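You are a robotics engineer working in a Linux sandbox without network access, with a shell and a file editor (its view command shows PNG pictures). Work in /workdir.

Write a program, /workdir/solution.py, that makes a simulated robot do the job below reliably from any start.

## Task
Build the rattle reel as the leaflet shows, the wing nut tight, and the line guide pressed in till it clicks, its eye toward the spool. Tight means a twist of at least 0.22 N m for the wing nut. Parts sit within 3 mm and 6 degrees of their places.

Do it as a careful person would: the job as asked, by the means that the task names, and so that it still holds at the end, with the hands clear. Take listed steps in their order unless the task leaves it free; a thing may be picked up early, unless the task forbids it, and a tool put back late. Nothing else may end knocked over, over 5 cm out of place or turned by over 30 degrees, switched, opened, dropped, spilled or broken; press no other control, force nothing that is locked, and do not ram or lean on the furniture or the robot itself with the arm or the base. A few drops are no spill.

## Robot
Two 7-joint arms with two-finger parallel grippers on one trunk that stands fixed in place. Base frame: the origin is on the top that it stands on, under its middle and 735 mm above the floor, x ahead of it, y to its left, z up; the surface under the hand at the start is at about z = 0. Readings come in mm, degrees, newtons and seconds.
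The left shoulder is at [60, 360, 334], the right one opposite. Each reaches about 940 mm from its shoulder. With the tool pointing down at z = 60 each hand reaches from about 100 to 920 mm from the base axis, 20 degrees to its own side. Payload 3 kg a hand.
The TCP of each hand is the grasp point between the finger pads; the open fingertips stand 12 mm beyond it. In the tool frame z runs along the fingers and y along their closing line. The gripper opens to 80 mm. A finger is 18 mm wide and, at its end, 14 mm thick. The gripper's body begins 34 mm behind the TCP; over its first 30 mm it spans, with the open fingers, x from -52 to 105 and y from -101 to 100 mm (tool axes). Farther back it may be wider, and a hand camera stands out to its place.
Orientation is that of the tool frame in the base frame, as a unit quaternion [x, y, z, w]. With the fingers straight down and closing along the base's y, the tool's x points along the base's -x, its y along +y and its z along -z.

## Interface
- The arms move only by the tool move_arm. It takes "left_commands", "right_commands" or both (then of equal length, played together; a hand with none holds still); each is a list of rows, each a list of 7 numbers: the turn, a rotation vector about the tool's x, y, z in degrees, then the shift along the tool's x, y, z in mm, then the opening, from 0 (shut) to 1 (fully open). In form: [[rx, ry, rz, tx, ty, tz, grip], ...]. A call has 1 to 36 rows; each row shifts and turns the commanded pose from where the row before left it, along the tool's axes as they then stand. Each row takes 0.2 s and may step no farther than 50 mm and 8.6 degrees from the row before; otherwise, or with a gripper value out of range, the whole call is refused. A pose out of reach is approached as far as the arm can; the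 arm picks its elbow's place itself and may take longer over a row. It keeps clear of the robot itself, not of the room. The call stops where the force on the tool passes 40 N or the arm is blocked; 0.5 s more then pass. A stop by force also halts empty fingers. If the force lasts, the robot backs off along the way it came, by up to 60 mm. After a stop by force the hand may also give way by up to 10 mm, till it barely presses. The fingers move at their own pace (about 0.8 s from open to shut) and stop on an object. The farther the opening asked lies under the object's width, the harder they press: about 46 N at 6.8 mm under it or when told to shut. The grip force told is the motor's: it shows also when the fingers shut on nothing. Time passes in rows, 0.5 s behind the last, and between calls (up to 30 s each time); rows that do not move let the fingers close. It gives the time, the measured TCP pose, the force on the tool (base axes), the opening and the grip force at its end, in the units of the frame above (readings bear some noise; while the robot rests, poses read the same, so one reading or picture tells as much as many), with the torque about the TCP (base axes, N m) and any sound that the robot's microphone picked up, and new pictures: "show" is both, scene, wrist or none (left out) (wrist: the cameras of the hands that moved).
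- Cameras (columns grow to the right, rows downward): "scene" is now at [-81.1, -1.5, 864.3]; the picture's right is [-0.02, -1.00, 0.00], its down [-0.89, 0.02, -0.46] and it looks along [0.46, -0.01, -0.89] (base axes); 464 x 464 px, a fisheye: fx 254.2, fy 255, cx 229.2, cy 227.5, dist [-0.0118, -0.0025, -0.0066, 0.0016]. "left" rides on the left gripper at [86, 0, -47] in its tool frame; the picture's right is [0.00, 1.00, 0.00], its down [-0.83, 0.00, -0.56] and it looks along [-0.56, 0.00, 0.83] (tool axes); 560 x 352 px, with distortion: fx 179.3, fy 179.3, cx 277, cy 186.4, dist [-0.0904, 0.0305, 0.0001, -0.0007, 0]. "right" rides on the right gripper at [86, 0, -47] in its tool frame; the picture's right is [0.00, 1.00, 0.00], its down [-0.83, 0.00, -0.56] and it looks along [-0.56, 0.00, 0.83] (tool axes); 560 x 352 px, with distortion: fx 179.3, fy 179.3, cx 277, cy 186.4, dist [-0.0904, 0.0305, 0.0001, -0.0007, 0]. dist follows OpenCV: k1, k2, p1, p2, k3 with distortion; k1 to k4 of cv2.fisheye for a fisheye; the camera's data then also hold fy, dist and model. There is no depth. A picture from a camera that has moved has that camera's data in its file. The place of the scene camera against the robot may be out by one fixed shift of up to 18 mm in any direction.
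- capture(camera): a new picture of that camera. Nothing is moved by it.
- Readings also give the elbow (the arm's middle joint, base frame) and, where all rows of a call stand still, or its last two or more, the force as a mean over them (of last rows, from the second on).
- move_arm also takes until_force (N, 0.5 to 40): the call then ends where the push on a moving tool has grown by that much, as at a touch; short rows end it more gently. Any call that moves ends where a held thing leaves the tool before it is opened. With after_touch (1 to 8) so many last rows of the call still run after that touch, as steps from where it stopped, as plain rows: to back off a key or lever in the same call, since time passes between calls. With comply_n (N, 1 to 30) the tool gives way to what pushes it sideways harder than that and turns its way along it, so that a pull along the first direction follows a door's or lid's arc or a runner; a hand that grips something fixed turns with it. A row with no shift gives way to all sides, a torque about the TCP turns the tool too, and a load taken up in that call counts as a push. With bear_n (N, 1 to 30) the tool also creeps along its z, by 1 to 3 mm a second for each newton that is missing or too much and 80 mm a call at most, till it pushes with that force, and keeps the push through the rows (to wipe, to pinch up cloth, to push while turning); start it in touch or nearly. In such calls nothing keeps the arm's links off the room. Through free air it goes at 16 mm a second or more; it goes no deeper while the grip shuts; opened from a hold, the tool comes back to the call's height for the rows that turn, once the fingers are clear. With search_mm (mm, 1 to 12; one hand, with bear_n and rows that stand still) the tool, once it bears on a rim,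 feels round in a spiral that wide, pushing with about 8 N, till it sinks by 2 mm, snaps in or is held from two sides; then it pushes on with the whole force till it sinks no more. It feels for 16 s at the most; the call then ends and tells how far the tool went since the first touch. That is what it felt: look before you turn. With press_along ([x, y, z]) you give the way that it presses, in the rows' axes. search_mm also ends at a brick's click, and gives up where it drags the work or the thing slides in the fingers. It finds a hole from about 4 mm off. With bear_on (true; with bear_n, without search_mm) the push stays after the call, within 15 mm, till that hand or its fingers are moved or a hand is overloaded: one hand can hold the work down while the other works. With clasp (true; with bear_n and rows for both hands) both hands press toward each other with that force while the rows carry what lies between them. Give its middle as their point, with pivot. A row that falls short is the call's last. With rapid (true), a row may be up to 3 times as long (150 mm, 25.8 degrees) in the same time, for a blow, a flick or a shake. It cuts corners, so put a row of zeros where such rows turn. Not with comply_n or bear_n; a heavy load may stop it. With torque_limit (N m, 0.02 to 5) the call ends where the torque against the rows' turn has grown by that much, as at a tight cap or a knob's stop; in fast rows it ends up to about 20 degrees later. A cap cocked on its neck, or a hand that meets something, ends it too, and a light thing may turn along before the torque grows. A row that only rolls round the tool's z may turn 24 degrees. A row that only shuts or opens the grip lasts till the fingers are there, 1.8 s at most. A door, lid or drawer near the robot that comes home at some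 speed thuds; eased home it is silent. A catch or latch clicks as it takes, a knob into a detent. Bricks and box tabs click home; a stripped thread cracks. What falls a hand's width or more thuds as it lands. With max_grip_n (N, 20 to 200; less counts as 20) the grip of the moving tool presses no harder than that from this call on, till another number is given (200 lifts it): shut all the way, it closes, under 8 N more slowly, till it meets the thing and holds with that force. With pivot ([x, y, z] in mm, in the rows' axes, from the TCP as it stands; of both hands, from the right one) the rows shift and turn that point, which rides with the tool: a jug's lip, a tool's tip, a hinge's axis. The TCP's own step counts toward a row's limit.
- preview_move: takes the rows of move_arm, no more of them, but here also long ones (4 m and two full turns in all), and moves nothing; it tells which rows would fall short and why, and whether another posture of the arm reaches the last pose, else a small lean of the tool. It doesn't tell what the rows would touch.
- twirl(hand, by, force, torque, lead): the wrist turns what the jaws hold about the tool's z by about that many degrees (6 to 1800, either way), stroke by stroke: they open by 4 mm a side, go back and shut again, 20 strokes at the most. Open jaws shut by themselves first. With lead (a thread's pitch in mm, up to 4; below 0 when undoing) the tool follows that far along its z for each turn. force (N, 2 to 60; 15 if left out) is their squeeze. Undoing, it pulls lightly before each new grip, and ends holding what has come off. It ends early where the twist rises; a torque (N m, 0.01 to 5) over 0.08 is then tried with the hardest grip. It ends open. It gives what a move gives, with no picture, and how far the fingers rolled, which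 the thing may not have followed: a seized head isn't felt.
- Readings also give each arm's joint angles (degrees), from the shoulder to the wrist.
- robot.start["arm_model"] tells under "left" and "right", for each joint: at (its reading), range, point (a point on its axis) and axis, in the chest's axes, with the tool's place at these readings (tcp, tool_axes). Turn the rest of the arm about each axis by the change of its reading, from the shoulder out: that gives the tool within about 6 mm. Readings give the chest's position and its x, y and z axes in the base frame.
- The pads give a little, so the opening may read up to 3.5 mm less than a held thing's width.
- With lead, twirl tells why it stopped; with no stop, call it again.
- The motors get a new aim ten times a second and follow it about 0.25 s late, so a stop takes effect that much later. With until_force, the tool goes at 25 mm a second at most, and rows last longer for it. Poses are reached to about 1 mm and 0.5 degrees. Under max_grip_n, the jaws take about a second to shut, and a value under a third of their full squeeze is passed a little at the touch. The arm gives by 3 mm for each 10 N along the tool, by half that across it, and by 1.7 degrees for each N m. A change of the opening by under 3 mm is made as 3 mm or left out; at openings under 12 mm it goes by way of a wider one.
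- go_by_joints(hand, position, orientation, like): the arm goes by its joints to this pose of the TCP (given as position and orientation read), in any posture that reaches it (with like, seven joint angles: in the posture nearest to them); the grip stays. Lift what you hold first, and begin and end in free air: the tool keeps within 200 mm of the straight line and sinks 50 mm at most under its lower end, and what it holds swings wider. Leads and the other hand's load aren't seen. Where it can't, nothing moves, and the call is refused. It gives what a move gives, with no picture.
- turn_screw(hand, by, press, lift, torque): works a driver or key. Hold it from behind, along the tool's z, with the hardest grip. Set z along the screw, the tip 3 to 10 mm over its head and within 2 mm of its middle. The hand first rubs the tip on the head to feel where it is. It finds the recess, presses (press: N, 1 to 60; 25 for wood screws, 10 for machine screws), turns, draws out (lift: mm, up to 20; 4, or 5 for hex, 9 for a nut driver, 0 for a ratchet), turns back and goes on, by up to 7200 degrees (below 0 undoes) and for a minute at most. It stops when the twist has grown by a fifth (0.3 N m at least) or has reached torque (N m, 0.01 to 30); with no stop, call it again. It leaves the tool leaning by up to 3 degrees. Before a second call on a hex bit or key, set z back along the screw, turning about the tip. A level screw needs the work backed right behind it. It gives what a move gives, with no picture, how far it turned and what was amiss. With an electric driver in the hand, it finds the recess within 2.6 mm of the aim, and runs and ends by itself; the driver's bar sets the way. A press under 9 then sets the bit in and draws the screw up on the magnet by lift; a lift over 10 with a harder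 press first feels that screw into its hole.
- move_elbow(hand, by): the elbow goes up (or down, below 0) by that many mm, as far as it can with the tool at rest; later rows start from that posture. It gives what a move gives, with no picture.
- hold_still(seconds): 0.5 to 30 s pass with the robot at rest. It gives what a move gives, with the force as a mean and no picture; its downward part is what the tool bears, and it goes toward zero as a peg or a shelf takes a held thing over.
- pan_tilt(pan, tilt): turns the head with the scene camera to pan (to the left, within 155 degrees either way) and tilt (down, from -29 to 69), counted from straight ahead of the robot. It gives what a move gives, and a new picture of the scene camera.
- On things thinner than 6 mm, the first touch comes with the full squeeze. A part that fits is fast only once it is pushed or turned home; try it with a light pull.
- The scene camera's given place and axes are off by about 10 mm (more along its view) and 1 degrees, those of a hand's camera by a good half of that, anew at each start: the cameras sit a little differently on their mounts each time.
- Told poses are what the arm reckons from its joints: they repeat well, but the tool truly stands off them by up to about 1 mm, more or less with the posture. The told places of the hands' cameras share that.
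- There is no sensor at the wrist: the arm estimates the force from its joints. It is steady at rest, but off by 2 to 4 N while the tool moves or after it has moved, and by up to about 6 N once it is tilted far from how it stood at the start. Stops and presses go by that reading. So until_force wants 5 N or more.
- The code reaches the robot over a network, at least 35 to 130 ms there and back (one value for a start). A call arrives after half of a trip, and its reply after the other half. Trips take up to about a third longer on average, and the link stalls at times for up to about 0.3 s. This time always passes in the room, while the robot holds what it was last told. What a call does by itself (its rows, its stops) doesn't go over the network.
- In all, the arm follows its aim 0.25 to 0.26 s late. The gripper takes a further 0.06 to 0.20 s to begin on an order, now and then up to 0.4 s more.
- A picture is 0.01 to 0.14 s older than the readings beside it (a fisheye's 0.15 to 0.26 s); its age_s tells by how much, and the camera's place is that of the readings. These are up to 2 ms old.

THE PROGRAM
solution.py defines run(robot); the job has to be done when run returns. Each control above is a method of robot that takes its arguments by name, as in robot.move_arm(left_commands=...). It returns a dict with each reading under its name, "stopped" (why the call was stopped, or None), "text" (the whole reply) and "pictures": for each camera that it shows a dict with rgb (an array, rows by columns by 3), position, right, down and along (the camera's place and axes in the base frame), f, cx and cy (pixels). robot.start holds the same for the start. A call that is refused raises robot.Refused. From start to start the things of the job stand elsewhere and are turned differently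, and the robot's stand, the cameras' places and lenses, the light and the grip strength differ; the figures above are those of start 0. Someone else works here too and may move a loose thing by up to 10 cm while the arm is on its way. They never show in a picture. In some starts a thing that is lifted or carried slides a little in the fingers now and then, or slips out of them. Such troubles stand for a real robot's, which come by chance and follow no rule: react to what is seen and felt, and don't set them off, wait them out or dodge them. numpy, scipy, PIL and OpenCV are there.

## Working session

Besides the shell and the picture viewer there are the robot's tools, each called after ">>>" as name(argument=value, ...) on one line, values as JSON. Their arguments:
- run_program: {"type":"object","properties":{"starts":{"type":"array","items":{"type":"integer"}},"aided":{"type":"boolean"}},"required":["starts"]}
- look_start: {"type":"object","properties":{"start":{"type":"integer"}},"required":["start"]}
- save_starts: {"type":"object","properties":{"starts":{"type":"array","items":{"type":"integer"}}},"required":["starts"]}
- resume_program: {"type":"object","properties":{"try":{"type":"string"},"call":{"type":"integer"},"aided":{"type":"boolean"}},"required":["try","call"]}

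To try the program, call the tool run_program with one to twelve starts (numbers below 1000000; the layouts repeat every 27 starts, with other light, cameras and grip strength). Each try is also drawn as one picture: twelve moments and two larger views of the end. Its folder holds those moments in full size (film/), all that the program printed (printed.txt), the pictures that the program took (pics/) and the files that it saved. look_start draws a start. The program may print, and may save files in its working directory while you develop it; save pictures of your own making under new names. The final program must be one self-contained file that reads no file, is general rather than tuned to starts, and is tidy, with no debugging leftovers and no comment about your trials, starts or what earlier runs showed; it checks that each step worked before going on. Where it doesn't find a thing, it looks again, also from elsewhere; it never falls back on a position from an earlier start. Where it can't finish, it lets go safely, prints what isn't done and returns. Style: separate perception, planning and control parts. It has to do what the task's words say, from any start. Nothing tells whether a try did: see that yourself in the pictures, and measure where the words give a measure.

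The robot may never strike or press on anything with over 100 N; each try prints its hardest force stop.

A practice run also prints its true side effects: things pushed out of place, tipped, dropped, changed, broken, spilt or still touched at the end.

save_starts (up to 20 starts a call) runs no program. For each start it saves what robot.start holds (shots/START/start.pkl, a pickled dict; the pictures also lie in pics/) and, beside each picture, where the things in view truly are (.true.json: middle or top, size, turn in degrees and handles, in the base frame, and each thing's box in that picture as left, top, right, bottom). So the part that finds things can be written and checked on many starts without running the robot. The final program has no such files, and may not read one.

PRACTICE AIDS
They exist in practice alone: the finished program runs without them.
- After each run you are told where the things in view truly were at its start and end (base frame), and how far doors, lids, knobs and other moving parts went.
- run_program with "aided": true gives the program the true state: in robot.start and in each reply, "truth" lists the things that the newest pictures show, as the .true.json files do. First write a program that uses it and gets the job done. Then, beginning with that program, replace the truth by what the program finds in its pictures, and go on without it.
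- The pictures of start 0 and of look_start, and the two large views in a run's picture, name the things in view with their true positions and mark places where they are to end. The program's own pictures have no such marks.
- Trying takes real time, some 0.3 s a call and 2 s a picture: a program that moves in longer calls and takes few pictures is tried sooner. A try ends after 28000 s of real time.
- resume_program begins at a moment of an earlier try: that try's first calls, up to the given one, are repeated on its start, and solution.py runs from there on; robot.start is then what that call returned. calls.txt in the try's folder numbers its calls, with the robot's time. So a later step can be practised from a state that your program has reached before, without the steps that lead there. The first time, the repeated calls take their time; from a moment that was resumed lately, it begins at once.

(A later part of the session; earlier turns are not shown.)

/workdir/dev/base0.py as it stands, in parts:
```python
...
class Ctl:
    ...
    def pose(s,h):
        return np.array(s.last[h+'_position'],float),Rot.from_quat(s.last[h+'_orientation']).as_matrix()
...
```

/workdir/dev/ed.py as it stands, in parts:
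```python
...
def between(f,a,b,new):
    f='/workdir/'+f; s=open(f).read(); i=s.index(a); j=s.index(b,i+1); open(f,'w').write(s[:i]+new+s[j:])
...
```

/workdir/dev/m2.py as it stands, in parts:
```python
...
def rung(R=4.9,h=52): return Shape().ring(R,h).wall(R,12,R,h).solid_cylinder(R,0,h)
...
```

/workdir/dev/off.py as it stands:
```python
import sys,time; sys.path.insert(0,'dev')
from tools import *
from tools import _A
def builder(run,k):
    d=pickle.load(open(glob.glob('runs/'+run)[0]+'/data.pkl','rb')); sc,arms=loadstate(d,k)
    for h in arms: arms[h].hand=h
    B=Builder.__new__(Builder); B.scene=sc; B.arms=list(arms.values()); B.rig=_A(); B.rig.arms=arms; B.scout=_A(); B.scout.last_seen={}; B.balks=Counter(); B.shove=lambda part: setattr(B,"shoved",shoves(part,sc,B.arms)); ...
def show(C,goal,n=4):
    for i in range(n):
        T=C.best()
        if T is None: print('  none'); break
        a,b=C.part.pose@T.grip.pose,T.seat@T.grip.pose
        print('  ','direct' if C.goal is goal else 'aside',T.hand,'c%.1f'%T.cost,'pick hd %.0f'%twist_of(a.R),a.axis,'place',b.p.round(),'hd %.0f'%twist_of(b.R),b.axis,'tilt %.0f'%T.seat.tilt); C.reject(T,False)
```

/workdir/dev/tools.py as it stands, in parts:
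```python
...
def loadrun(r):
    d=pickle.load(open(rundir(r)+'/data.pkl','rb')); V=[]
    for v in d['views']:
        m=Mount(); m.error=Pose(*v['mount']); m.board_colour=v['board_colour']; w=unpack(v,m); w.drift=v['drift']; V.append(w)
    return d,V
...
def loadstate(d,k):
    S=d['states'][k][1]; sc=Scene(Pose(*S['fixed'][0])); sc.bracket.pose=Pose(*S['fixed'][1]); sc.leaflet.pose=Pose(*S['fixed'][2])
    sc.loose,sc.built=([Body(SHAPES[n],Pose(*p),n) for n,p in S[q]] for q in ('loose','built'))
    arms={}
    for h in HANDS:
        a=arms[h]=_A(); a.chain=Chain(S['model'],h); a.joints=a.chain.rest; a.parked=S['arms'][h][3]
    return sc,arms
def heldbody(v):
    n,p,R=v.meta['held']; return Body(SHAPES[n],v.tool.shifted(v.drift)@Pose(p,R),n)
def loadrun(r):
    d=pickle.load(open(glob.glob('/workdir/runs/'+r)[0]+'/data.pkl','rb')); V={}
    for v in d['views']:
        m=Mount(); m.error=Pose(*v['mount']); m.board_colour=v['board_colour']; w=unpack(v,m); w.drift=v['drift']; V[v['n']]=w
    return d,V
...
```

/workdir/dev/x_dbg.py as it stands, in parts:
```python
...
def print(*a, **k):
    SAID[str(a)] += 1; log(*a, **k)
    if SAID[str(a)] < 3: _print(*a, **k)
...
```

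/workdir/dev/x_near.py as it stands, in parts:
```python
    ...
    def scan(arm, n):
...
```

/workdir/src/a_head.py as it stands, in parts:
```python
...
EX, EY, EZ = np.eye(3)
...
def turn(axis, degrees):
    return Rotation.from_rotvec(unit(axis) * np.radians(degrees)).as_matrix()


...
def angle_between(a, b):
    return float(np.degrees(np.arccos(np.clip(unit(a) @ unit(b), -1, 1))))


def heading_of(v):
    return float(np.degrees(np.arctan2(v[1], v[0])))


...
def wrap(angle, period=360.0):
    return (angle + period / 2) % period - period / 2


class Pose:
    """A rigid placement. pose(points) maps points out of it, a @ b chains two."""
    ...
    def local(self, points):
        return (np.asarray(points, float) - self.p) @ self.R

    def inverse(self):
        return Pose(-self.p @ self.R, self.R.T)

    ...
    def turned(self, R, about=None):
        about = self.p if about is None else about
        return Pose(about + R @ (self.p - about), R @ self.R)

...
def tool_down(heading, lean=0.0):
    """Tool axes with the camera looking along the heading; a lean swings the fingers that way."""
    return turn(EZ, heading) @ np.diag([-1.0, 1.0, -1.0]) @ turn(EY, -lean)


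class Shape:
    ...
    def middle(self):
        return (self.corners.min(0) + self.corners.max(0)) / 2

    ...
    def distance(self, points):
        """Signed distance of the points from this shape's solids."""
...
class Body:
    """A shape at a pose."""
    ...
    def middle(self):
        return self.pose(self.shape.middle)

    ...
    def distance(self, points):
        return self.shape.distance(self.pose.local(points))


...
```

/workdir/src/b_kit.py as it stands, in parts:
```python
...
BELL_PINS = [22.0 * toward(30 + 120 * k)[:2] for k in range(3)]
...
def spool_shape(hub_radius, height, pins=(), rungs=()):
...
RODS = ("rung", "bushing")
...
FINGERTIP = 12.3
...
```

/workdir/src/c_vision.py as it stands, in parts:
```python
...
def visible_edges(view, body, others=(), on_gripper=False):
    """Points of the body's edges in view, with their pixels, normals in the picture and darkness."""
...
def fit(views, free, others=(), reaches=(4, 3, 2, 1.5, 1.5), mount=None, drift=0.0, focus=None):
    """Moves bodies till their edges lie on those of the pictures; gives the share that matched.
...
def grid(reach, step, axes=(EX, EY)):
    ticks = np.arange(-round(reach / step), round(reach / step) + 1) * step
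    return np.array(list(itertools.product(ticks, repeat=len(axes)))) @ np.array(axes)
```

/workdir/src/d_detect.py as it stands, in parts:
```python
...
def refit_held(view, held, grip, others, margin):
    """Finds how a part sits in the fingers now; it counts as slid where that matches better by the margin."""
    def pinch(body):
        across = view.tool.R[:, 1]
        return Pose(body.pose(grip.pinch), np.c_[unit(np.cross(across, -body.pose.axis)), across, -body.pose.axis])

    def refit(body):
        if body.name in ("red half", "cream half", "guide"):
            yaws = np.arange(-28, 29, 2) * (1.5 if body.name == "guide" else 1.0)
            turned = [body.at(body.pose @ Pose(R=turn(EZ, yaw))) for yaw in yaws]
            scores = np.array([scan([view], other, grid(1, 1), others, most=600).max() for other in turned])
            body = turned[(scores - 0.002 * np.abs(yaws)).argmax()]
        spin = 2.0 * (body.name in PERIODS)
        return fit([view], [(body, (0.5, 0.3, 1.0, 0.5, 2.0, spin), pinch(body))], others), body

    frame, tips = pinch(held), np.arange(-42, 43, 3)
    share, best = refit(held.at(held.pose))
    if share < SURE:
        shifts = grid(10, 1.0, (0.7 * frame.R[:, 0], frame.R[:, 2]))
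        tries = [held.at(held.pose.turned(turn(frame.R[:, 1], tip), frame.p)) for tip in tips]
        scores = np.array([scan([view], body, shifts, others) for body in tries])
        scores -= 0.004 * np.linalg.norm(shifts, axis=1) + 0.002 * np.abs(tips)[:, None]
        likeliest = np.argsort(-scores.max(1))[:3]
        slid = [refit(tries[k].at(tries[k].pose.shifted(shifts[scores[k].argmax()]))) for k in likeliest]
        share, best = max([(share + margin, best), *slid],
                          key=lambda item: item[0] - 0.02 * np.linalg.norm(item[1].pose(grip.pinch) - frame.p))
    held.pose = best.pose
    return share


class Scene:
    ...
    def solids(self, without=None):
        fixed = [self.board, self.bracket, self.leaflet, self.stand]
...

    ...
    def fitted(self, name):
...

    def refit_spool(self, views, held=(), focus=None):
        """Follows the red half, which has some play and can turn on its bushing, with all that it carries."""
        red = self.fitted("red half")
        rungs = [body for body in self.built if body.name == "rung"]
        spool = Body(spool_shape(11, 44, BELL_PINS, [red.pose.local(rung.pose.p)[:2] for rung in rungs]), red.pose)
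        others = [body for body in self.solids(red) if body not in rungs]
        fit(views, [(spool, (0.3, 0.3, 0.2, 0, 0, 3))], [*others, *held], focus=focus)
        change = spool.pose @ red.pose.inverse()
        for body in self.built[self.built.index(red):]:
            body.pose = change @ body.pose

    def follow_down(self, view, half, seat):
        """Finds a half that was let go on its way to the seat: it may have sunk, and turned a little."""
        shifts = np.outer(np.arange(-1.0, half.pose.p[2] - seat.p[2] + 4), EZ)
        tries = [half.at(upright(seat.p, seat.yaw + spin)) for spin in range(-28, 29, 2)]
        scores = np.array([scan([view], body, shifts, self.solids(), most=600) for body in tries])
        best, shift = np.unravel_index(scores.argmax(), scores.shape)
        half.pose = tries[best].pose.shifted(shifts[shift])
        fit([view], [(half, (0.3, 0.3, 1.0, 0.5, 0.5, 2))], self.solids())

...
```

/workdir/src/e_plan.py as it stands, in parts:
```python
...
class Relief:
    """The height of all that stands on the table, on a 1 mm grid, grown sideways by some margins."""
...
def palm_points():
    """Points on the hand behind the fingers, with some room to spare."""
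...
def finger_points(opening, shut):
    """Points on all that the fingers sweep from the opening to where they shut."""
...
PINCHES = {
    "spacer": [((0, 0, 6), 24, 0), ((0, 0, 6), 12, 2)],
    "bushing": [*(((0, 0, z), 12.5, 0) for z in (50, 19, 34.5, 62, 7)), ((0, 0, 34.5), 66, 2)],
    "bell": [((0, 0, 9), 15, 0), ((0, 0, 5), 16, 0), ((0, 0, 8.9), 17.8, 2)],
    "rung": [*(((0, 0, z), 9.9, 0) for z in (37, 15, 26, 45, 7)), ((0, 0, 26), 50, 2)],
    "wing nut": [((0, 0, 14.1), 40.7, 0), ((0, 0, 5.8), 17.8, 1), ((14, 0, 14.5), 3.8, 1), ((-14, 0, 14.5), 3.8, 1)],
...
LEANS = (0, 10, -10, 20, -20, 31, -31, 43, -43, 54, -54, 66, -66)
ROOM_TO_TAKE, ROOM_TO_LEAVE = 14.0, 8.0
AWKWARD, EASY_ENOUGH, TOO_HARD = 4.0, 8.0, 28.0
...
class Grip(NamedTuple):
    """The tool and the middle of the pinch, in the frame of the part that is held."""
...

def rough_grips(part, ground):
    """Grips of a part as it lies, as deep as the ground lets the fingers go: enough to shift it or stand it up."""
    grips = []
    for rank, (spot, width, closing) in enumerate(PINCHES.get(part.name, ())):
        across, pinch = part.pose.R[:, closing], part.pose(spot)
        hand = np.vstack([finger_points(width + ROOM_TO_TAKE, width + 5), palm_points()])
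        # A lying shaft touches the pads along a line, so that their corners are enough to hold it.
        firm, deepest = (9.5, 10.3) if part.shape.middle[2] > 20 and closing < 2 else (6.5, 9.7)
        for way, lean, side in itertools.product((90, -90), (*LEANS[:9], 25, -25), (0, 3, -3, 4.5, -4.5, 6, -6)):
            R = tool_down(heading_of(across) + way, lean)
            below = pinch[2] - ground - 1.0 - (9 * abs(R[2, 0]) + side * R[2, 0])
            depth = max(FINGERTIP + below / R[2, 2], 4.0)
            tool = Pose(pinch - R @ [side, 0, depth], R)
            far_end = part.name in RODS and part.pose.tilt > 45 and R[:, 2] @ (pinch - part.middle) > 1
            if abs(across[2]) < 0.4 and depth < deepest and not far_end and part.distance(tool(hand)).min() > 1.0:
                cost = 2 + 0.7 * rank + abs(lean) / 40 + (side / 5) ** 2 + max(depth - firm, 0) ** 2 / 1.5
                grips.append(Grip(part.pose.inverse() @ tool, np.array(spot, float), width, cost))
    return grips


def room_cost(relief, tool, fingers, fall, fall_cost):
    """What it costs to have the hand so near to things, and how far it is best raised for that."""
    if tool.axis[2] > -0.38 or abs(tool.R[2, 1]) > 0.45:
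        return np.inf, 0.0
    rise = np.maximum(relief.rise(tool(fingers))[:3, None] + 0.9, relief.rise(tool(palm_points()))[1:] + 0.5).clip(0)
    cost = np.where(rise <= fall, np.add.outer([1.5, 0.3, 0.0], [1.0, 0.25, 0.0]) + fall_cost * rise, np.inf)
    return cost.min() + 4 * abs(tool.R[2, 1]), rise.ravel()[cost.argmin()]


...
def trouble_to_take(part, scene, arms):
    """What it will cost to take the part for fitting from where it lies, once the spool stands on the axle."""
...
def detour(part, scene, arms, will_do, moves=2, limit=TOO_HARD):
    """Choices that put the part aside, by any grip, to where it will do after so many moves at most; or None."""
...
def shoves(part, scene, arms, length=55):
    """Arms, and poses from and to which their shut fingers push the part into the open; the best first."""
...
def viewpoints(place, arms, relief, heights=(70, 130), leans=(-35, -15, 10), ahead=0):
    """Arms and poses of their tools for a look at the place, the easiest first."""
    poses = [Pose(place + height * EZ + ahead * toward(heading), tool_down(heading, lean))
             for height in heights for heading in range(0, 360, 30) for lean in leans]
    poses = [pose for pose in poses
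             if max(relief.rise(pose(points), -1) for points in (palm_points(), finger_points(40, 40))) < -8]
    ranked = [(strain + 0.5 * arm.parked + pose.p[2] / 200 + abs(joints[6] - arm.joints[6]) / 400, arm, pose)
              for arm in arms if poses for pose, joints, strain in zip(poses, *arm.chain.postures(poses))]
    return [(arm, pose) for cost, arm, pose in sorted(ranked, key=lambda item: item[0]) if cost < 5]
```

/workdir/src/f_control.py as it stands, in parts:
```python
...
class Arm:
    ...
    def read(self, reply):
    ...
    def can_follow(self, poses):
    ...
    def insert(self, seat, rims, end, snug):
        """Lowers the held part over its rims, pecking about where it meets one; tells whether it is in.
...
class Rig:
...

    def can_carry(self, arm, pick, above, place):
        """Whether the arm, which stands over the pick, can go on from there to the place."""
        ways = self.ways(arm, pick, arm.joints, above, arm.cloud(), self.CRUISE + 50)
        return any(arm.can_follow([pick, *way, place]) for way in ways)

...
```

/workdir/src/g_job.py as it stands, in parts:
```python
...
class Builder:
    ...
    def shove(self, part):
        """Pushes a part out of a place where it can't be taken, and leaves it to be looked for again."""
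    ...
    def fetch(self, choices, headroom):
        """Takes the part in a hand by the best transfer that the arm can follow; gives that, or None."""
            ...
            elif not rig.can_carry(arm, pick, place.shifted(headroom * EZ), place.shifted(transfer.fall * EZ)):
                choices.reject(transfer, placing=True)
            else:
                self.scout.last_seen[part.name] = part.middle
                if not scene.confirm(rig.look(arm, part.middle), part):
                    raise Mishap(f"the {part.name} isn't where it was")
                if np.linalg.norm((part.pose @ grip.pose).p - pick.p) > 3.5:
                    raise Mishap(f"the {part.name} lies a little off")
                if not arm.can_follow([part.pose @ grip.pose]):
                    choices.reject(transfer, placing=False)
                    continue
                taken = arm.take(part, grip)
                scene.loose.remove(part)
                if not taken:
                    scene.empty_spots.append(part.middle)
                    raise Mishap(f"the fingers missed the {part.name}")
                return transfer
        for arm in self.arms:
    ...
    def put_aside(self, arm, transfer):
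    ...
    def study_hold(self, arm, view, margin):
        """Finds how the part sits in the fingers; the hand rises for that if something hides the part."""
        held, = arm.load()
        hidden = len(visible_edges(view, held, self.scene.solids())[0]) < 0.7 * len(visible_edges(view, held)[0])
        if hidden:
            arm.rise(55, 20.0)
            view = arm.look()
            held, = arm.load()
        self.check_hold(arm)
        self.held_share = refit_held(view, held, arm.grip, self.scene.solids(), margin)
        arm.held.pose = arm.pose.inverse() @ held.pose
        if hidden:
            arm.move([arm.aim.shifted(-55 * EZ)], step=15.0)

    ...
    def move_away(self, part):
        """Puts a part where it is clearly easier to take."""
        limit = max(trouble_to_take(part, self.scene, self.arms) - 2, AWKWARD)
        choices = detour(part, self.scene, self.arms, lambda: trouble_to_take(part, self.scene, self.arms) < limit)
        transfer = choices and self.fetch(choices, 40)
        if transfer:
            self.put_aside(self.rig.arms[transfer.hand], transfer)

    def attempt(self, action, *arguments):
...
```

```bash
cd /workdir && python3 - <<'E'
import sys; sys.path.insert(0,'dev'); from ed import *
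between(D,"    def refit_spool(self","    def follow_down(",'''    def refit_spool(self, views, held=()):
        """Follows the red half, which has some play and can turn on its bushing, with all that it carries."""
        red = self.fitted("red half")
        rungs = [body for body in self.built if body.name == "rung"]
        shape = spool_shape(11, 44, BELL_PINS, [red.pose.local(rung.pose.p)[:2] for rung in rungs])
        others = [body for body in self.solids(red) if body not in rungs] + list(held)
        spins = np.arange(-26, 27, 2)
        tries = [Body(shape, red.pose @ Pose(R=turn(EZ, spin))) for spin in spins]
        scores = np.array([scan(views, body, grid(0.7, 0.7), others, most=600).max() for body in tries])
        self.scores = scores
        spool = tries[(scores - 0.015 * (spins != 0) - 0.001 * np.abs(spins)).argmax()]
        fit(views, [(spool, (0.3, 0.3, 0.2, 0, 0, 3))], others)
        change = spool.pose @ red.pose.inverse()
        for body in self.built[self.built.index(red):]:
            body.pose = change @ body.pose

''')
sub(D,'''        share, best = max([(share + margin, best), *slid],
                          key=lambda item: item[0] - 0.02 * np.linalg.norm(item[1].pose(grip.pinch) - frame.p))
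''','''        share, best = max([(share + margin, best), *slid], key=lambda item: item[0] - slide(item[1]))
''')
sub(D,'''    frame, tips = pinch(held)''','''    def slide(body):
        return 0.02 * np.linalg.norm(body.pose(grip.pinch) - frame.p) + 0.005 * angle_between(body.pose.axis, held.pose.axis)

    frame, tips = pinch(held)''')
sub(G,"< 0.7 * len(visible_edges(view, held)[0])","< 0.85 * len(visible_edges(view, held)[0])")
E
grep -n "refit_spool" src/*.py; cat > dev/t.py <<'E'
from off import *
rng=np.random.default_rng(0); res=[]
for run in ('057_start232','057_start241','057_start235','057_start220','052_start218','052_start223'):
    d,V=loadrun(run); ks=sorted(int(k[1:]) for k in d['states'] if isinstance(k,str))
    for n,v in V.items():
        h=v.meta['held']; T=[t for t in v.meta['truth'] if 'red' in t['name']]
        if not h or h[0] not in('bell','rung','cream half') or not T or np.hypot(*(v.tool.p[:2]-[304,-215]))>55: continue
        k=max(q for q in ks if q<n); out=[]
        for spin in (0,6,-12):
            sc,_=loadstate(d,'c%d'%k)
            if not any(b.name=='red half' for b in sc.built): break
            sc.loose=[b for b in sc.loose if b.name!=h[0]]
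            red=sc.fitted('red half'); ch=red.pose@Pose(R=turn(EZ,spin))@red.pose.inverse()
            for b in sc.built[sc.built.index(red):]: b.pose=ch@b.pose
            sc.refit_spool([v],[heldbody(v)]); out.append(round(float(wrap(red.pose.yaw-T[0]['yaw'],60)),1))
            if spin==0: s=sc.scores; m=(round(s[13],2),round(s.max(),2),round(np.delete(s,range(11,16)).max(),2))
        else: print(run[9:],n,h[0][:5],out,*m)
E
time python3 -c "import sys,os;sys.path.insert(0,'dev');exec(open('dev/t.py').read())"
```

```text
src/d_detect.py:301:    def refit_spool(self, views, held=()):
src/g_job.py:167:        scene.refit_spool(views)
src/g_job.py:320:            scene.refit_spool([view], arm.load())
232 206 bell [0.2, 0.2, 0.2] 0.53 0.53 0.31
232 259 bell [0.3, 0.3, 0.3] 0.64 0.64 0.47
232 284 bell [-0.2, -0.2, -0.2] 0.61 0.61 0.35
232 332 rung [-0.2, -0.2, -0.2] 0.31 0.54 0.54
232 364 rung [-0.3, -0.3, -0.3] 0.47 0.66 0.66
232 384 rung [-0.1, -0.1, -0.1] 0.54 0.54 0.3
232 404 rung [0.6, 0.6, 0.6] 0.56 0.56 0.41
232 424 rung [-0.1, -0.1, -0.1] 0.57 0.57 0.42
232 444 rung [0.5, 0.5, 0.5] 0.53 0.53 0.36
232 490 rung [0.2, 0.2, 0.2] 0.59 0.59 0.29
232 518 cream [-0.6, -0.6, -0.6] 0.76 0.76 0.52
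241 178 bell [0.2, 0.2, 0.2] 0.25 0.56 0.56
241 200 bell [0.1, 0.1, 0.1] 0.58 0.58 0.35
241 228 bell [0.1, 0.1, 0.1] 0.65 0.65 0.4
241 230 bell [0.1, 0.1, 0.1] 0.56 0.56 0.36
241 276 bell [0.6, 0.6, 0.6] 0.63 0.63 0.37
241 304 rung [-0.1, -0.1, -0.1] 0.65 0.65 0.46
241 324 rung [0.3, 0.3, 0.3] 0.65 0.65 0.49
241 344 rung [0.0, 0.0, 0.1] 0.59 0.59 0.41
241 364 rung [-0.1, -0.1, -0.1] 0.54 0.63 0.42
241 384 rung [0.1, 0.1, 0.1] 0.53 0.53 0.38
241 404 rung [0.2, 0.2, 0.3] 0.5 0.5 0.44
241 432 cream [1.2, 1.2, 1.2] 0.69 0.7 0.55
235 152 bell [-0.3, -0.3, -0.3] 0.55 0.55 0.33
235 181 bell [-0.1, -0.1, -0.1] 0.54 0.54 0.34
235 213 bell [0.4, 0.4, 0.4] 0.61 0.61 0.38
235 215 bell [0.6, 0.6, 0.6] 0.59 0.59 0.36
235 244 rung [0.3, 0.3, 0.3] 0.69 0.69 0.51
235 264 rung [0.8, 0.8, 0.8] 0.6 0.6 0.39
235 284 rung [0.1, 0.0, 0.1] 0.63 0.63 0.4
235 308 rung [-0.3, -0.3, -0.3] 0.59 0.65 0.44
235 310 rung [-0.3, -0.3, -0.3] 0.56 0.61 0.46
235 331 rung [0.2, 0.2, 0.2] 0.55 0.57 0.46
235 514 rung [-2.5, -2.5, -4.5] 0.45 0.47 0.47
235 546 cream [-0.8, -0.7, -0.7] 0.81 0.81 0.63
220 184 bell [-0.3, -0.3, -0.3] 0.51 0.55 0.43
220 217 bell [-0.3, -0.3, -0.3] 0.46 0.46 0.29
220 258 bell [-0.4, -0.4, -0.4] 0.45 0.45 0.25
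220 286 rung [0.8, 0.8, 0.8] 0.61 0.61 0.45
220 306 rung [0.7, 0.6, 0.6] 0.67 0.69 0.61
220 326 rung [0.1, 0.1, 0.1] 0.62 0.62 0.43
220 346 rung [-0.3, -0.3, -0.3] 0.59 0.65 0.43
220 366 rung [0.5, 0.5, 0.5] 0.59 0.59 0.38
220 368 rung [0.5, 0.5, 0.6] 0.65 0.65 0.41
220 397 rung [-0.4, -0.4, -0.4] 0.51 0.54 0.45
220 425 cream [0.5, 0.5, 0.5] 0.78 0.78 0.61
218 198 bell [0.4, 0.4, 0.4] 0.64 0.64 0.44
218 200 bell [0.4, 0.4, 0.4] 0.61 0.61 0.42
218 227 bell [0.4, 0.4, 0.4] 0.65 0.65 0.38
218 229 bell [0.3, 0.3, 0.3] 0.59 0.59 0.38
218 253 bell [0.7, 0.7, 0.7] 0.65 0.65 0.44
218 275 rung [0.2, 0.2, 0.2] 0.61 0.61 0.46
218 294 rung [-0.0, -0.0, -0.0] 0.63 0.66 0.58
218 317 rung [0.6, 0.6, 0.6] 0.6 0.6 0.45
218 336 rung [0.5, 0.5, 0.5] 0.63 0.63 0.41
218 355 rung [0.2, 0.2, 0.2] 0.55 0.55 0.33
218 357 rung [0.2, 0.2, 0.2] 0.61 0.61 0.39
218 381 rung [0.8, 0.8, 0.8] 0.58 0.58 0.48
218 408 cream [0.6, 0.6, 0.6] 0.53 0.57 0.43
223 180 bell [0.3, 0.3, 0.3] 0.58 0.58 0.36
223 182 bell [0.0, 0.0, 0.0] 0.53 0.53 0.3
223 206 bell [0.2, 0.2, 0.2] 0.65 0.65 0.43
223 225 bell [0.3, 0.3, 0.3] 0.67 0.67 0.46
223 244 rung [0.1, 0.1, 0.1] 0.65 0.65 0.47
223 263 rung [0.5, 0.5, 0.5] 0.62 0.62 0.44
223 282 rung [-0.0, -0.0, -0.0] 0.53 0.53 0.29
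223 301 rung [-0.1, -0.1, -0.1] 0.56 0.56 0.31
223 320 rung [0.1, 0.1, 0.1] 0.54 0.54 0.38
223 339 rung [-0.4, -0.3, -0.4] 0.51 0.51 0.41
223 366 cream [-0.9, -0.9, -0.9] 0.78 0.78 0.54
real	0m56.214s
user	0m55.616s
sys	0m0.720s
```

```bash
cd /workdir && python3 - <<'E'
import sys; sys.path.insert(0,'dev'); from ed import *
sub(D,"        self.scores = scores\n","")
between(P,"def rough_grips(part, ground):","def room_cost(",'''def rough_grips(part, ground):
    """Grips of a part as it lies, as deep as the ground lets the fingers go: enough to shift it or stand it up.

    A short part may also be pinched askew, where the hand has no room to stand square to it.
    """
    grips, skews = [], (0, 22, -22) if part.name in ("bell", "spacer") and part.pose.tilt > 45 else (0,)
    for (rank, (spot, width, closing)), skew in itertools.product(enumerate(PINCHES.get(part.name, ())), skews):
        across, pinch, width = part.pose.R[:, closing], part.pose(spot), width + 0.1 * abs(skew)
        hand = np.vstack([finger_points(width + ROOM_TO_TAKE, width + 5 + 0.1 * abs(skew)), palm_points()])
        # A lying shaft touches the pads along a line, so that their corners are enough to hold it.
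        firm, deepest = (9.5, 10.3) if part.shape.middle[2] > 20 and closing < 2 else (6.5, 9.7)
        for way, lean, side in itertools.product((90, -90), (*LEANS[:9], 25, -25), (0, 3, -3, 4.5, -4.5, 6, -6)):
            R = tool_down(heading_of(across) + way + skew, lean)
            below = pinch[2] - ground - 1.0 - (9 * abs(R[2, 0]) + side * R[2, 0])
            depth = max(FINGERTIP + below / R[2, 2], 4.0)
            tool = Pose(pinch - R @ [side, 0, depth], R)
            far_end = part.name in RODS and part.pose.tilt > 45 and R[:, 2] @ (pinch - part.middle) > 1
            if abs(across[2]) < 0.4 and depth < deepest and not far_end and part.distance(tool(hand)).min() > 1.0:
                cost = 2 + 0.7 * rank + abs(lean) / 40 + abs(skew) / 5 + (side / 5) ** 2 + max(depth - firm, 0) ** 2 / 1.5
                grips.append(Grip(part.pose.inverse() @ tool, np.array(spot, float), width, cost))
    return grips


''')
sub(P,"np.add.outer([1.5, 0.3, 0.0], [1.0, 0.25, 0.0])","np.add.outer([2.5, 0.3, 0.0], [1.0, 0.25, 0.0])")
sub(P,"    ranked = [(strain + 0.5 * arm.parked","    ranked = [(2 * strain + 0.5 * arm.parked")
sub(G,'''                if not arm.can_follow([part.pose @ grip.pose]):
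''','''                if not rig.can_take(arm, part, grip):
''')
sub(F,'''    def can_carry(self''','''    def can_take(self, arm, part, grip):
        """Whether the arm, which stands over the part, has the reach and the room for this grip."""
        pick, fingers = part.pose @ grip.pose, finger_points(grip.width + ROOM_TO_TAKE, grip.width)
        return np.isfinite(room_cost(Relief(self.scene.solids(part)), pick, fingers, 1.5, 0)[0]) and arm.can_follow([pick])

    def can_carry(self''')
sub(G,'''        limit = max(trouble_to_take(part, self.scene, self.arms) - 2, AWKWARD)
        choices = detour(part, self.scene, self.arms, lambda: trouble_to_take(part, self.scene, self.arms) < limit)
        transfer = choices and self.fetch(choices, 40)
        if transfer:
            self.put_aside(self.rig.arms[transfer.hand], transfer)
''','''        trouble = trouble_to_take(part, self.scene, self.arms)
        limit = max(trouble - 2, AWKWARD)
        choices = detour(part, self.scene, self.arms, lambda: trouble_to_take(part, self.scene, self.arms) < limit)
        transfer = choices and self.fetch(choices, 40)
        if transfer:
            self.put_aside(self.rig.arms[transfer.hand], transfer)
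        elif trouble > TOO_HARD:
            self.shove(part)
''')
E
cat > dev/t.py <<'E'
from off import *
for k in ('c106','c170'):
    B=builder('057_start222',k); sc=B.scene
    part=min(sc.loose,key=lambda b:np.linalg.norm(b.middle-[171,-267,7])); p0=part.pose
    for spin in range(0,180,22):
        part.pose=p0.turned(turn(EZ,spin),part.middle); t=time.time()
        C=detour(part,sc,B.arms,lambda:trouble_to_take(part,sc,B.arms)<99); print(k,spin,'%.0fs'%(time.time()-t),end=' ')
        if C: show(C,None,1)
        else: print(None,len(shoves(part,sc,B.arms)))
E
python3 -c "import sys,os;sys.path.insert(0,'dev');exec(open('dev/t.py').read())"
```

```text
c106 0 6s    aside left c16.8 pick hd -114 [-0.07 -0.16 -0.98] place [311. -39.  27.] hd -139 [ 0.38  0.79 -0.48] tilt 26
c106 22 14s    aside left c19.9 pick hd -160 [-0.16 -0.06 -0.98] place [313. -35.  27.] hd -90 [ 0.   -0.18 -0.98] tilt 97
c106 44 10s    aside left c19.8 pick hd -138 [-0.13 -0.12 -0.98] place [235. -82.  27.] hd -60 [ 0.09 -0.15 -0.98] tilt 97
c106 66 10s    aside left c20.0 pick hd -116 [-0.08 -0.16 -0.98] place [235. -82.  27.] hd -60 [ 0.09 -0.15 -0.98] tilt 97
c106 88 10s    aside left c22.3 pick hd -94 [-0.03 -0.42 -0.91] place [235. -84.  28.] hd -120 [-0.21 -0.37 -0.9 ] tilt 97
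c106 110 6s    aside left c18.6 pick hd -162 [-0.17 -0.05 -0.98] place [ 433. -196.   27.] hd -30 [ 0.15 -0.08 -0.99] tilt 97
c106 132 6s    aside left c18.4 pick hd -140 [-0.13 -0.11 -0.98] place [ 433. -196.   27.] hd -30 [ 0.15 -0.08 -0.99] tilt 97
c106 154 6s    aside left c18.5 pick hd -118 [-0.08 -0.15 -0.98] place [ 433. -196.   27.] hd -30 [ 0.15 -0.08 -0.99] tilt 97
c106 176 6s    aside left c19.4 pick hd -96 [-0.04 -0.42 -0.91] place [ 430. -194.   28.] hd -30 [ 0.37 -0.21 -0.91] tilt 97
c170 0 2s    aside left c0.0 pick hd -31 [ 0.  0. -1.] place [208. -83.  26.] hd -30 [ 0.  0. -1.] tilt 0
c170 22 2s    aside left c0.0 pick hd -9 [ 0.  0. -1.] place [208. -83.  26.] hd -30 [ 0.  0. -1.] tilt 0
c170 44 2s    aside left c0.3 pick hd -167 [ 0.  0. -1.] place [208. -83.  26.] hd -30 [ 0.  0. -1.] tilt 0
c170 66 2s    aside left c0.2 pick hd -145 [ 0.  0. -1.] place [208. -83.  26.] hd -30 [ 0.  0. -1.] tilt 0
c170 88 2s    aside left c0.2 pick hd -123 [-0.  0. -1.] place [208. -83.  26.] hd -30 [ 0.  0. -1.] tilt 0
c170 110 2s    aside left c0.2 pick hd -101 [-0.  0. -1.] place [208. -83.  26.] hd -30 [ 0.  0. -1.] tilt 0
c170 132 2s    aside left c0.1 pick hd -79 [-0.  0. -1.] place [208. -83.  26.] hd -30 [ 0.  0. -1.] tilt 0
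c170 154 2s    aside left c0.1 pick hd -57 [-0.  0. -1.] place [208. -83.  26.] hd -30 [ 0.  0. -1.] tilt 0
c170 176 2s    aside left c0.0 pick hd -35 [-0.  0. -1.] place [208. -83.  26.] hd -30 [ 0.  0. -1.] tilt 0
```

```bash
cd /workdir; ls; ls runs | tail -5; wc -l src/*.py; cat dev/build.sh; cat dev/rec.py; cat dev/x_dbg.py
```

```text
__pycache__
dev
pics
runs
shots
solution.py
src
start0
057_start234
057_start235
057_start236
057_start240
057_start241
   278 src/a_head.py
   173 src/b_kit.py
   261 src/c_vision.py
   415 src/d_detect.py
   527 src/e_plan.py
   335 src/f_control.py
   516 src/g_job.py
  2505 total
#!/bin/bash
# build.sh [extra files]: concatenates the sources into solution.py
cd /workdir; cat src/*.py "$@" > solution.py; python3 -m py_compile solution.py && wc -l solution.py


# ---- development recorder
import pickle, time as _time
NAMES = {"spool spacer": "spacer", "spool bushing": "bushing", "red spool half": "red half", "cream spool half": "cream half", "reel bell": "bell", "spool rung": "rung", "drag washer": "washer", "wing nut": "wing nut", "line guide": "guide"}
class Rec:
    def __init__(s, robot):
        s._r = robot; s.start = robot.start; s.Refused = robot.Refused; s.n = 0; s.truth = robot.start.get("truth"); s.last = robot.start; s.spent = {}; s.previews = []; s.short = 0
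    def __getattr__(s, name):
        f = getattr(s._r, name)
        def call(*a, **k):
            t = _time.time(); r = f(*a, **k); s.n += 1
            key = name + ('+pic' if r.get('pictures') else ''); c = s.spent.setdefault(key, [0, 0.]); c[0] += 1; c[1] += _time.time() - t
            if r.get("truth"): s.truth = r["truth"]
            if name == 'preview_move':
                h = list(k)[0][:-9]; s.previews.append((h, s.last[h + '_position'], s.last[h + '_orientation'], s.last[h + '_joint angles'], list(k.values())[0], r['text'])); s.short += 'fall short' in r['text']
            elif 'time' in r:
                s.last = r
                odd = [l for l in r['text'].split('\n') if l and not l.startswith(('left', 'right', 'time', 'chest', 'head', 'stopped in', 'stops so far', 'hardest'))]
                if odd: log('  ODD', s.n, odd, [q for q in r if not q.startswith(('left', 'right', 'time', 'chest', 'head', 'stopped', 'text', 'truth', 'pictures'))])
                if 'out of reach' in r['text']: print('  REACH', s.n, r['text'][:200].replace('\n', ' | '))
            return r
        return call
def pack(view, **k):
    return dict(jpg=cv2.imencode('.png', view.rgb)[1], focal=view.focal, centre=view.centre, dist=view.dist, tool=(view.tool.p, view.tool.R), opening=view.opening, **k)


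# ---- development driver
import traceback, base64, zlib
np.set_printoptions(precision=1, suppress=True, linewidth=170)
VIEWS = []; LOG = open('log.txt', 'w'); _print = print
def log(*a, **k): _print(*a, file=LOG, flush=True, **k)
SAID = Counter()
def print(*a, **k):
    SAID[str(a)] += 1; log(*a, **k)
    if SAID[str(a)] < 3: _print(*a, **k)
def truth_near(robot, name, p):
    c = [t for t in (robot.truth or []) if NAMES.get(t['name']) == name and np.linalg.norm(np.array(t['centre']) - p) < 25]
    return min(c, key=lambda t: np.linalg.norm(np.array(t['centre']) - p)) if c else None
def hook(cls, name, after=None, before=None):
    f = getattr(cls, name)
    def g(self, *a, **k):
        b = before(self, *a, **k) if before else None
        r = f(self, *a, **k)
        if after: after(self, r, b, *a, **k)
        return r
    setattr(cls, name, g)
def _look(arm, v, b): VIEWS.append((v, pack(v, hand=arm.hand, n=arm.robot.n, truth=arm.robot.truth, held=None if arm.held is None else (arm.held.name, arm.held.pose.p, arm.held.pose.R))))
def _flush():
    for i, x in enumerate(VIEWS):
        if isinstance(x, tuple): x[1]['drift'] = x[0].drift; x[1]['mount'] = (x[0].mount.error.p, x[0].mount.error.R); x[1]['board_colour'] = x[0].mount.board_colour; VIEWS[i] = x[1]
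hook(Arm, 'look', _look)
def _fetch(B, T, p0, C, headroom):
    if T is None: log(' no transfer'); return
    arm = B.rig.arms[T.hand]; part = C.part
    log(' take%s %s c%.1f lean %d hd %.0f>%.0f fall %.0f agr %.2f moved' % ('' if headroom != 40 else ' ASIDE tilt %.0f>%.0f' % (part.pose.tilt, T.seat.tilt), T.hand[0], T.cost, np.degrees(np.arcsin(-arm.pose.R[2, 0])), twist_of(arm.pose.R), twist_of((T.seat @ T.grip.pose).R), T.fall, B.scene.agreement), part.pose.p - p0, 'w %.1f/%.0f' % (arm.width, T.grip.width))
hook(Builder, 'fetch', _fetch, lambda B, C, *a: C.part.pose.p)
def _align(B, end, h0, arm, step, seat, margin):
    log(' held %.2f end %.1f d' % (B.held_share, end), arm.held.pose(arm.grip.pinch) - h0(arm.grip.pinch), Rotation.from_matrix(arm.held.pose.R @ h0.R.T).as_rotvec(degrees=True), 'off', arm.offset, ('yaw %.1f' % B.scene.fitted('red half').pose.yaw if step.carrier != 'bracket' else ''))
hook(Builder, 'align', _align, lambda B, arm, *a: arm.held.pose)
def _lower(arm, short, b, place, rims=(), end=0, up=None):
    if arm.reply['stopped']: log('  touch', 'holding' if arm.held else 'empty', arm.pose.p - place.p, 'F', arm.force)
hook(Arm, 'lower', _lower)
_so = Arm.set_opening
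def _set(arm, o, **k):
    _so(arm, o, **k)
    if o == 0: arm.closed = arm.width
Arm.set_opening = _set
hook(Arm, 'take', lambda arm, r, b, part, grip: r or log('  missed', arm.hand, getattr(arm, 'closed', None), grip.width, grip.pose.local(grip.pinch), grip.pinch, arm.pose.axis))
def _shows(sc, r, b, view, part):
    t = truth_near(ROBOT, part.name, part.middle)
    log(' seen %s %.2f n%d' % (r, sc.share, sc.count), sc.seen.pose.p - part.pose.p, 'true', t and (np.array(t['centre']) - part.middle, t['yaw'], t['tilt']))
hook(Scene, 'shows', _shows)
def _search(sc, r, b, views, name, *a, **k): log(' search', name, len(views), [(round(q, 2), x.middle.round(), round(x.pose.tilt)) for q, x in r])
hook(Scene, 'candidates', _search)
hook(Rig, 'unwind', lambda rig, r, b, arm: print('  UNWIND', arm.hand, r))
hook(Arm, 'shove', lambda arm, r, b, s, e: print('  SHOVE', arm.hand, s.p, e.p, s.axis))
hook(Arm, 'spare_forearm', lambda arm, r, b, rel: arm.robot.n > b[0] and print('  ELBOW', arm.hand, arm.pose.p, b[1], arm.joints, r), lambda arm, rel: (arm.robot.n, arm.joints))
def state(B):
    P = lambda q: (q.p, q.R)
    return dict(fixed=[P(b.pose) for b in (B.scene.board, B.scene.bracket, B.scene.leaflet)], loose=[(b.name, P(b.pose)) for b in B.scene.loose], built=[(b.name, P(b.pose)) for b in B.scene.built],
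                arms={h: (P(a.mount.error), a.mount.board_colour, a.offset, a.parked, a.opening) for h, a in B.rig.arms.items()}, model={k: MODEL[k] for k in ('arm_model', 'chest position', 'chest axes')})
def restore(robot, S):
    robot.start = {**robot.start, **S['model']}
    B = Builder(robot, Pose(*S['fixed'][0])); sc = B.scene; sc.bracket.pose = Pose(*S['fixed'][1]); sc.leaflet.pose = Pose(*S['fixed'][2])
    sc.loose, sc.built = ([Body(SHAPES[n], Pose(*p), n) for n, p in S[k]] for k in ('loose', 'built'))
    B.tight = S.get('tight', False); B.scout.last_seen = S.get('last_seen', {})
    for h, (e, c, o, pk, op) in S['arms'].items():
        a = B.rig.arms[h]; a.mount.error = Pose(*e); a.mount.board_colour = c; a.correct(o); a.parked = pk; a.opening = op
    return B
STATES = {}
def _attempt(B, action, *a):
    if len(B.scene.built) >= globals().get('LAST', 99): raise Stuck('LAST')
    _flush(); k = len(B.scene.built); st = (ROBOT.n, dict(state(B), tight=B.tight, last_seen=dict(B.scout.last_seen))); STATES.setdefault(k, st); STATES['c%d' % ROBOT.n] = st
    log(k, action.__name__, getattr(a[0], 'name', '') if a else '', 'call', ROBOT.n, 't %.0f' % ROBOT.last['time'], 'short', ROBOT.short)
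hook(Builder, 'attempt', None, _attempt)
hook(Arm, 'screw_down', lambda arm, r, b, *a: print('  screwed', r[0], round(r[1]), arm.torque[2]))
hook(Arm, 'stroke', lambda arm, r, b, **k: log('  stroke', r[0], round(r[1]), arm.pose.p, arm.force, arm.torque[2], arm.width, arm.joints[[2, 6]]))
hook(Scene, 'stance_of', lambda sc, r, b, v, rung: log('  stance %.2f %.0f' % (r[0], r[1].pose.tilt), len(v)))
_mv = Arm.move
def _move(arm, poses, *a, **k):
    r = _mv(arm, poses, *a, **k)
    if k.get('until_force', 0) > 8: log('  press', k['until_force'], arm.pose.p, arm.clicked)
    elif not r and 'until_force' not in k: print('  STOP', arm.robot.n, arm.pose.p, (arm.reply['stopped'] or 'reach')[:90])
    return r
Arm.move = _move
def run(robot):
    global MODEL, ROBOT
    ROBOT = robot = Rec(robot); B = None
    try:
        if 'RESUME' in globals():
            first, S = pickle.loads(zlib.decompress(base64.b64decode(RESUME))); B = restore(robot, S); MODEL = robot.start; robot.n = BASE
            experiment(B) if 'experiment' in globals() else B.assemble()
        else:
            MODEL = robot.start; B = Builder(robot, locate_board(robot)); B.build()
        B.withdraw(); print('END call', robot.n, 't %.0f' % robot.last['time'], 'short', robot.short, len(B.undone()))
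    except Exception:
        print('FAIL at', B and len(B.scene.built), 'call', robot.n, traceback.format_exc()[-120:].replace('\n', ' ')); log(traceback.format_exc()); log(robot.last['text'][:500])
    _flush(); pickle.dump(dict(views=VIEWS, states=STATES, previews=robot.previews), open('data.pkl', 'wb'))
hook(Arm, 'take_posture', lambda arm, r, b, j: (r and np.abs(arm.joints - j).max() < 15) or print('  POSTURE', arm.hand, r, b, arm.joints, arm.reply['stopped']), lambda arm, j: arm.joints)
```

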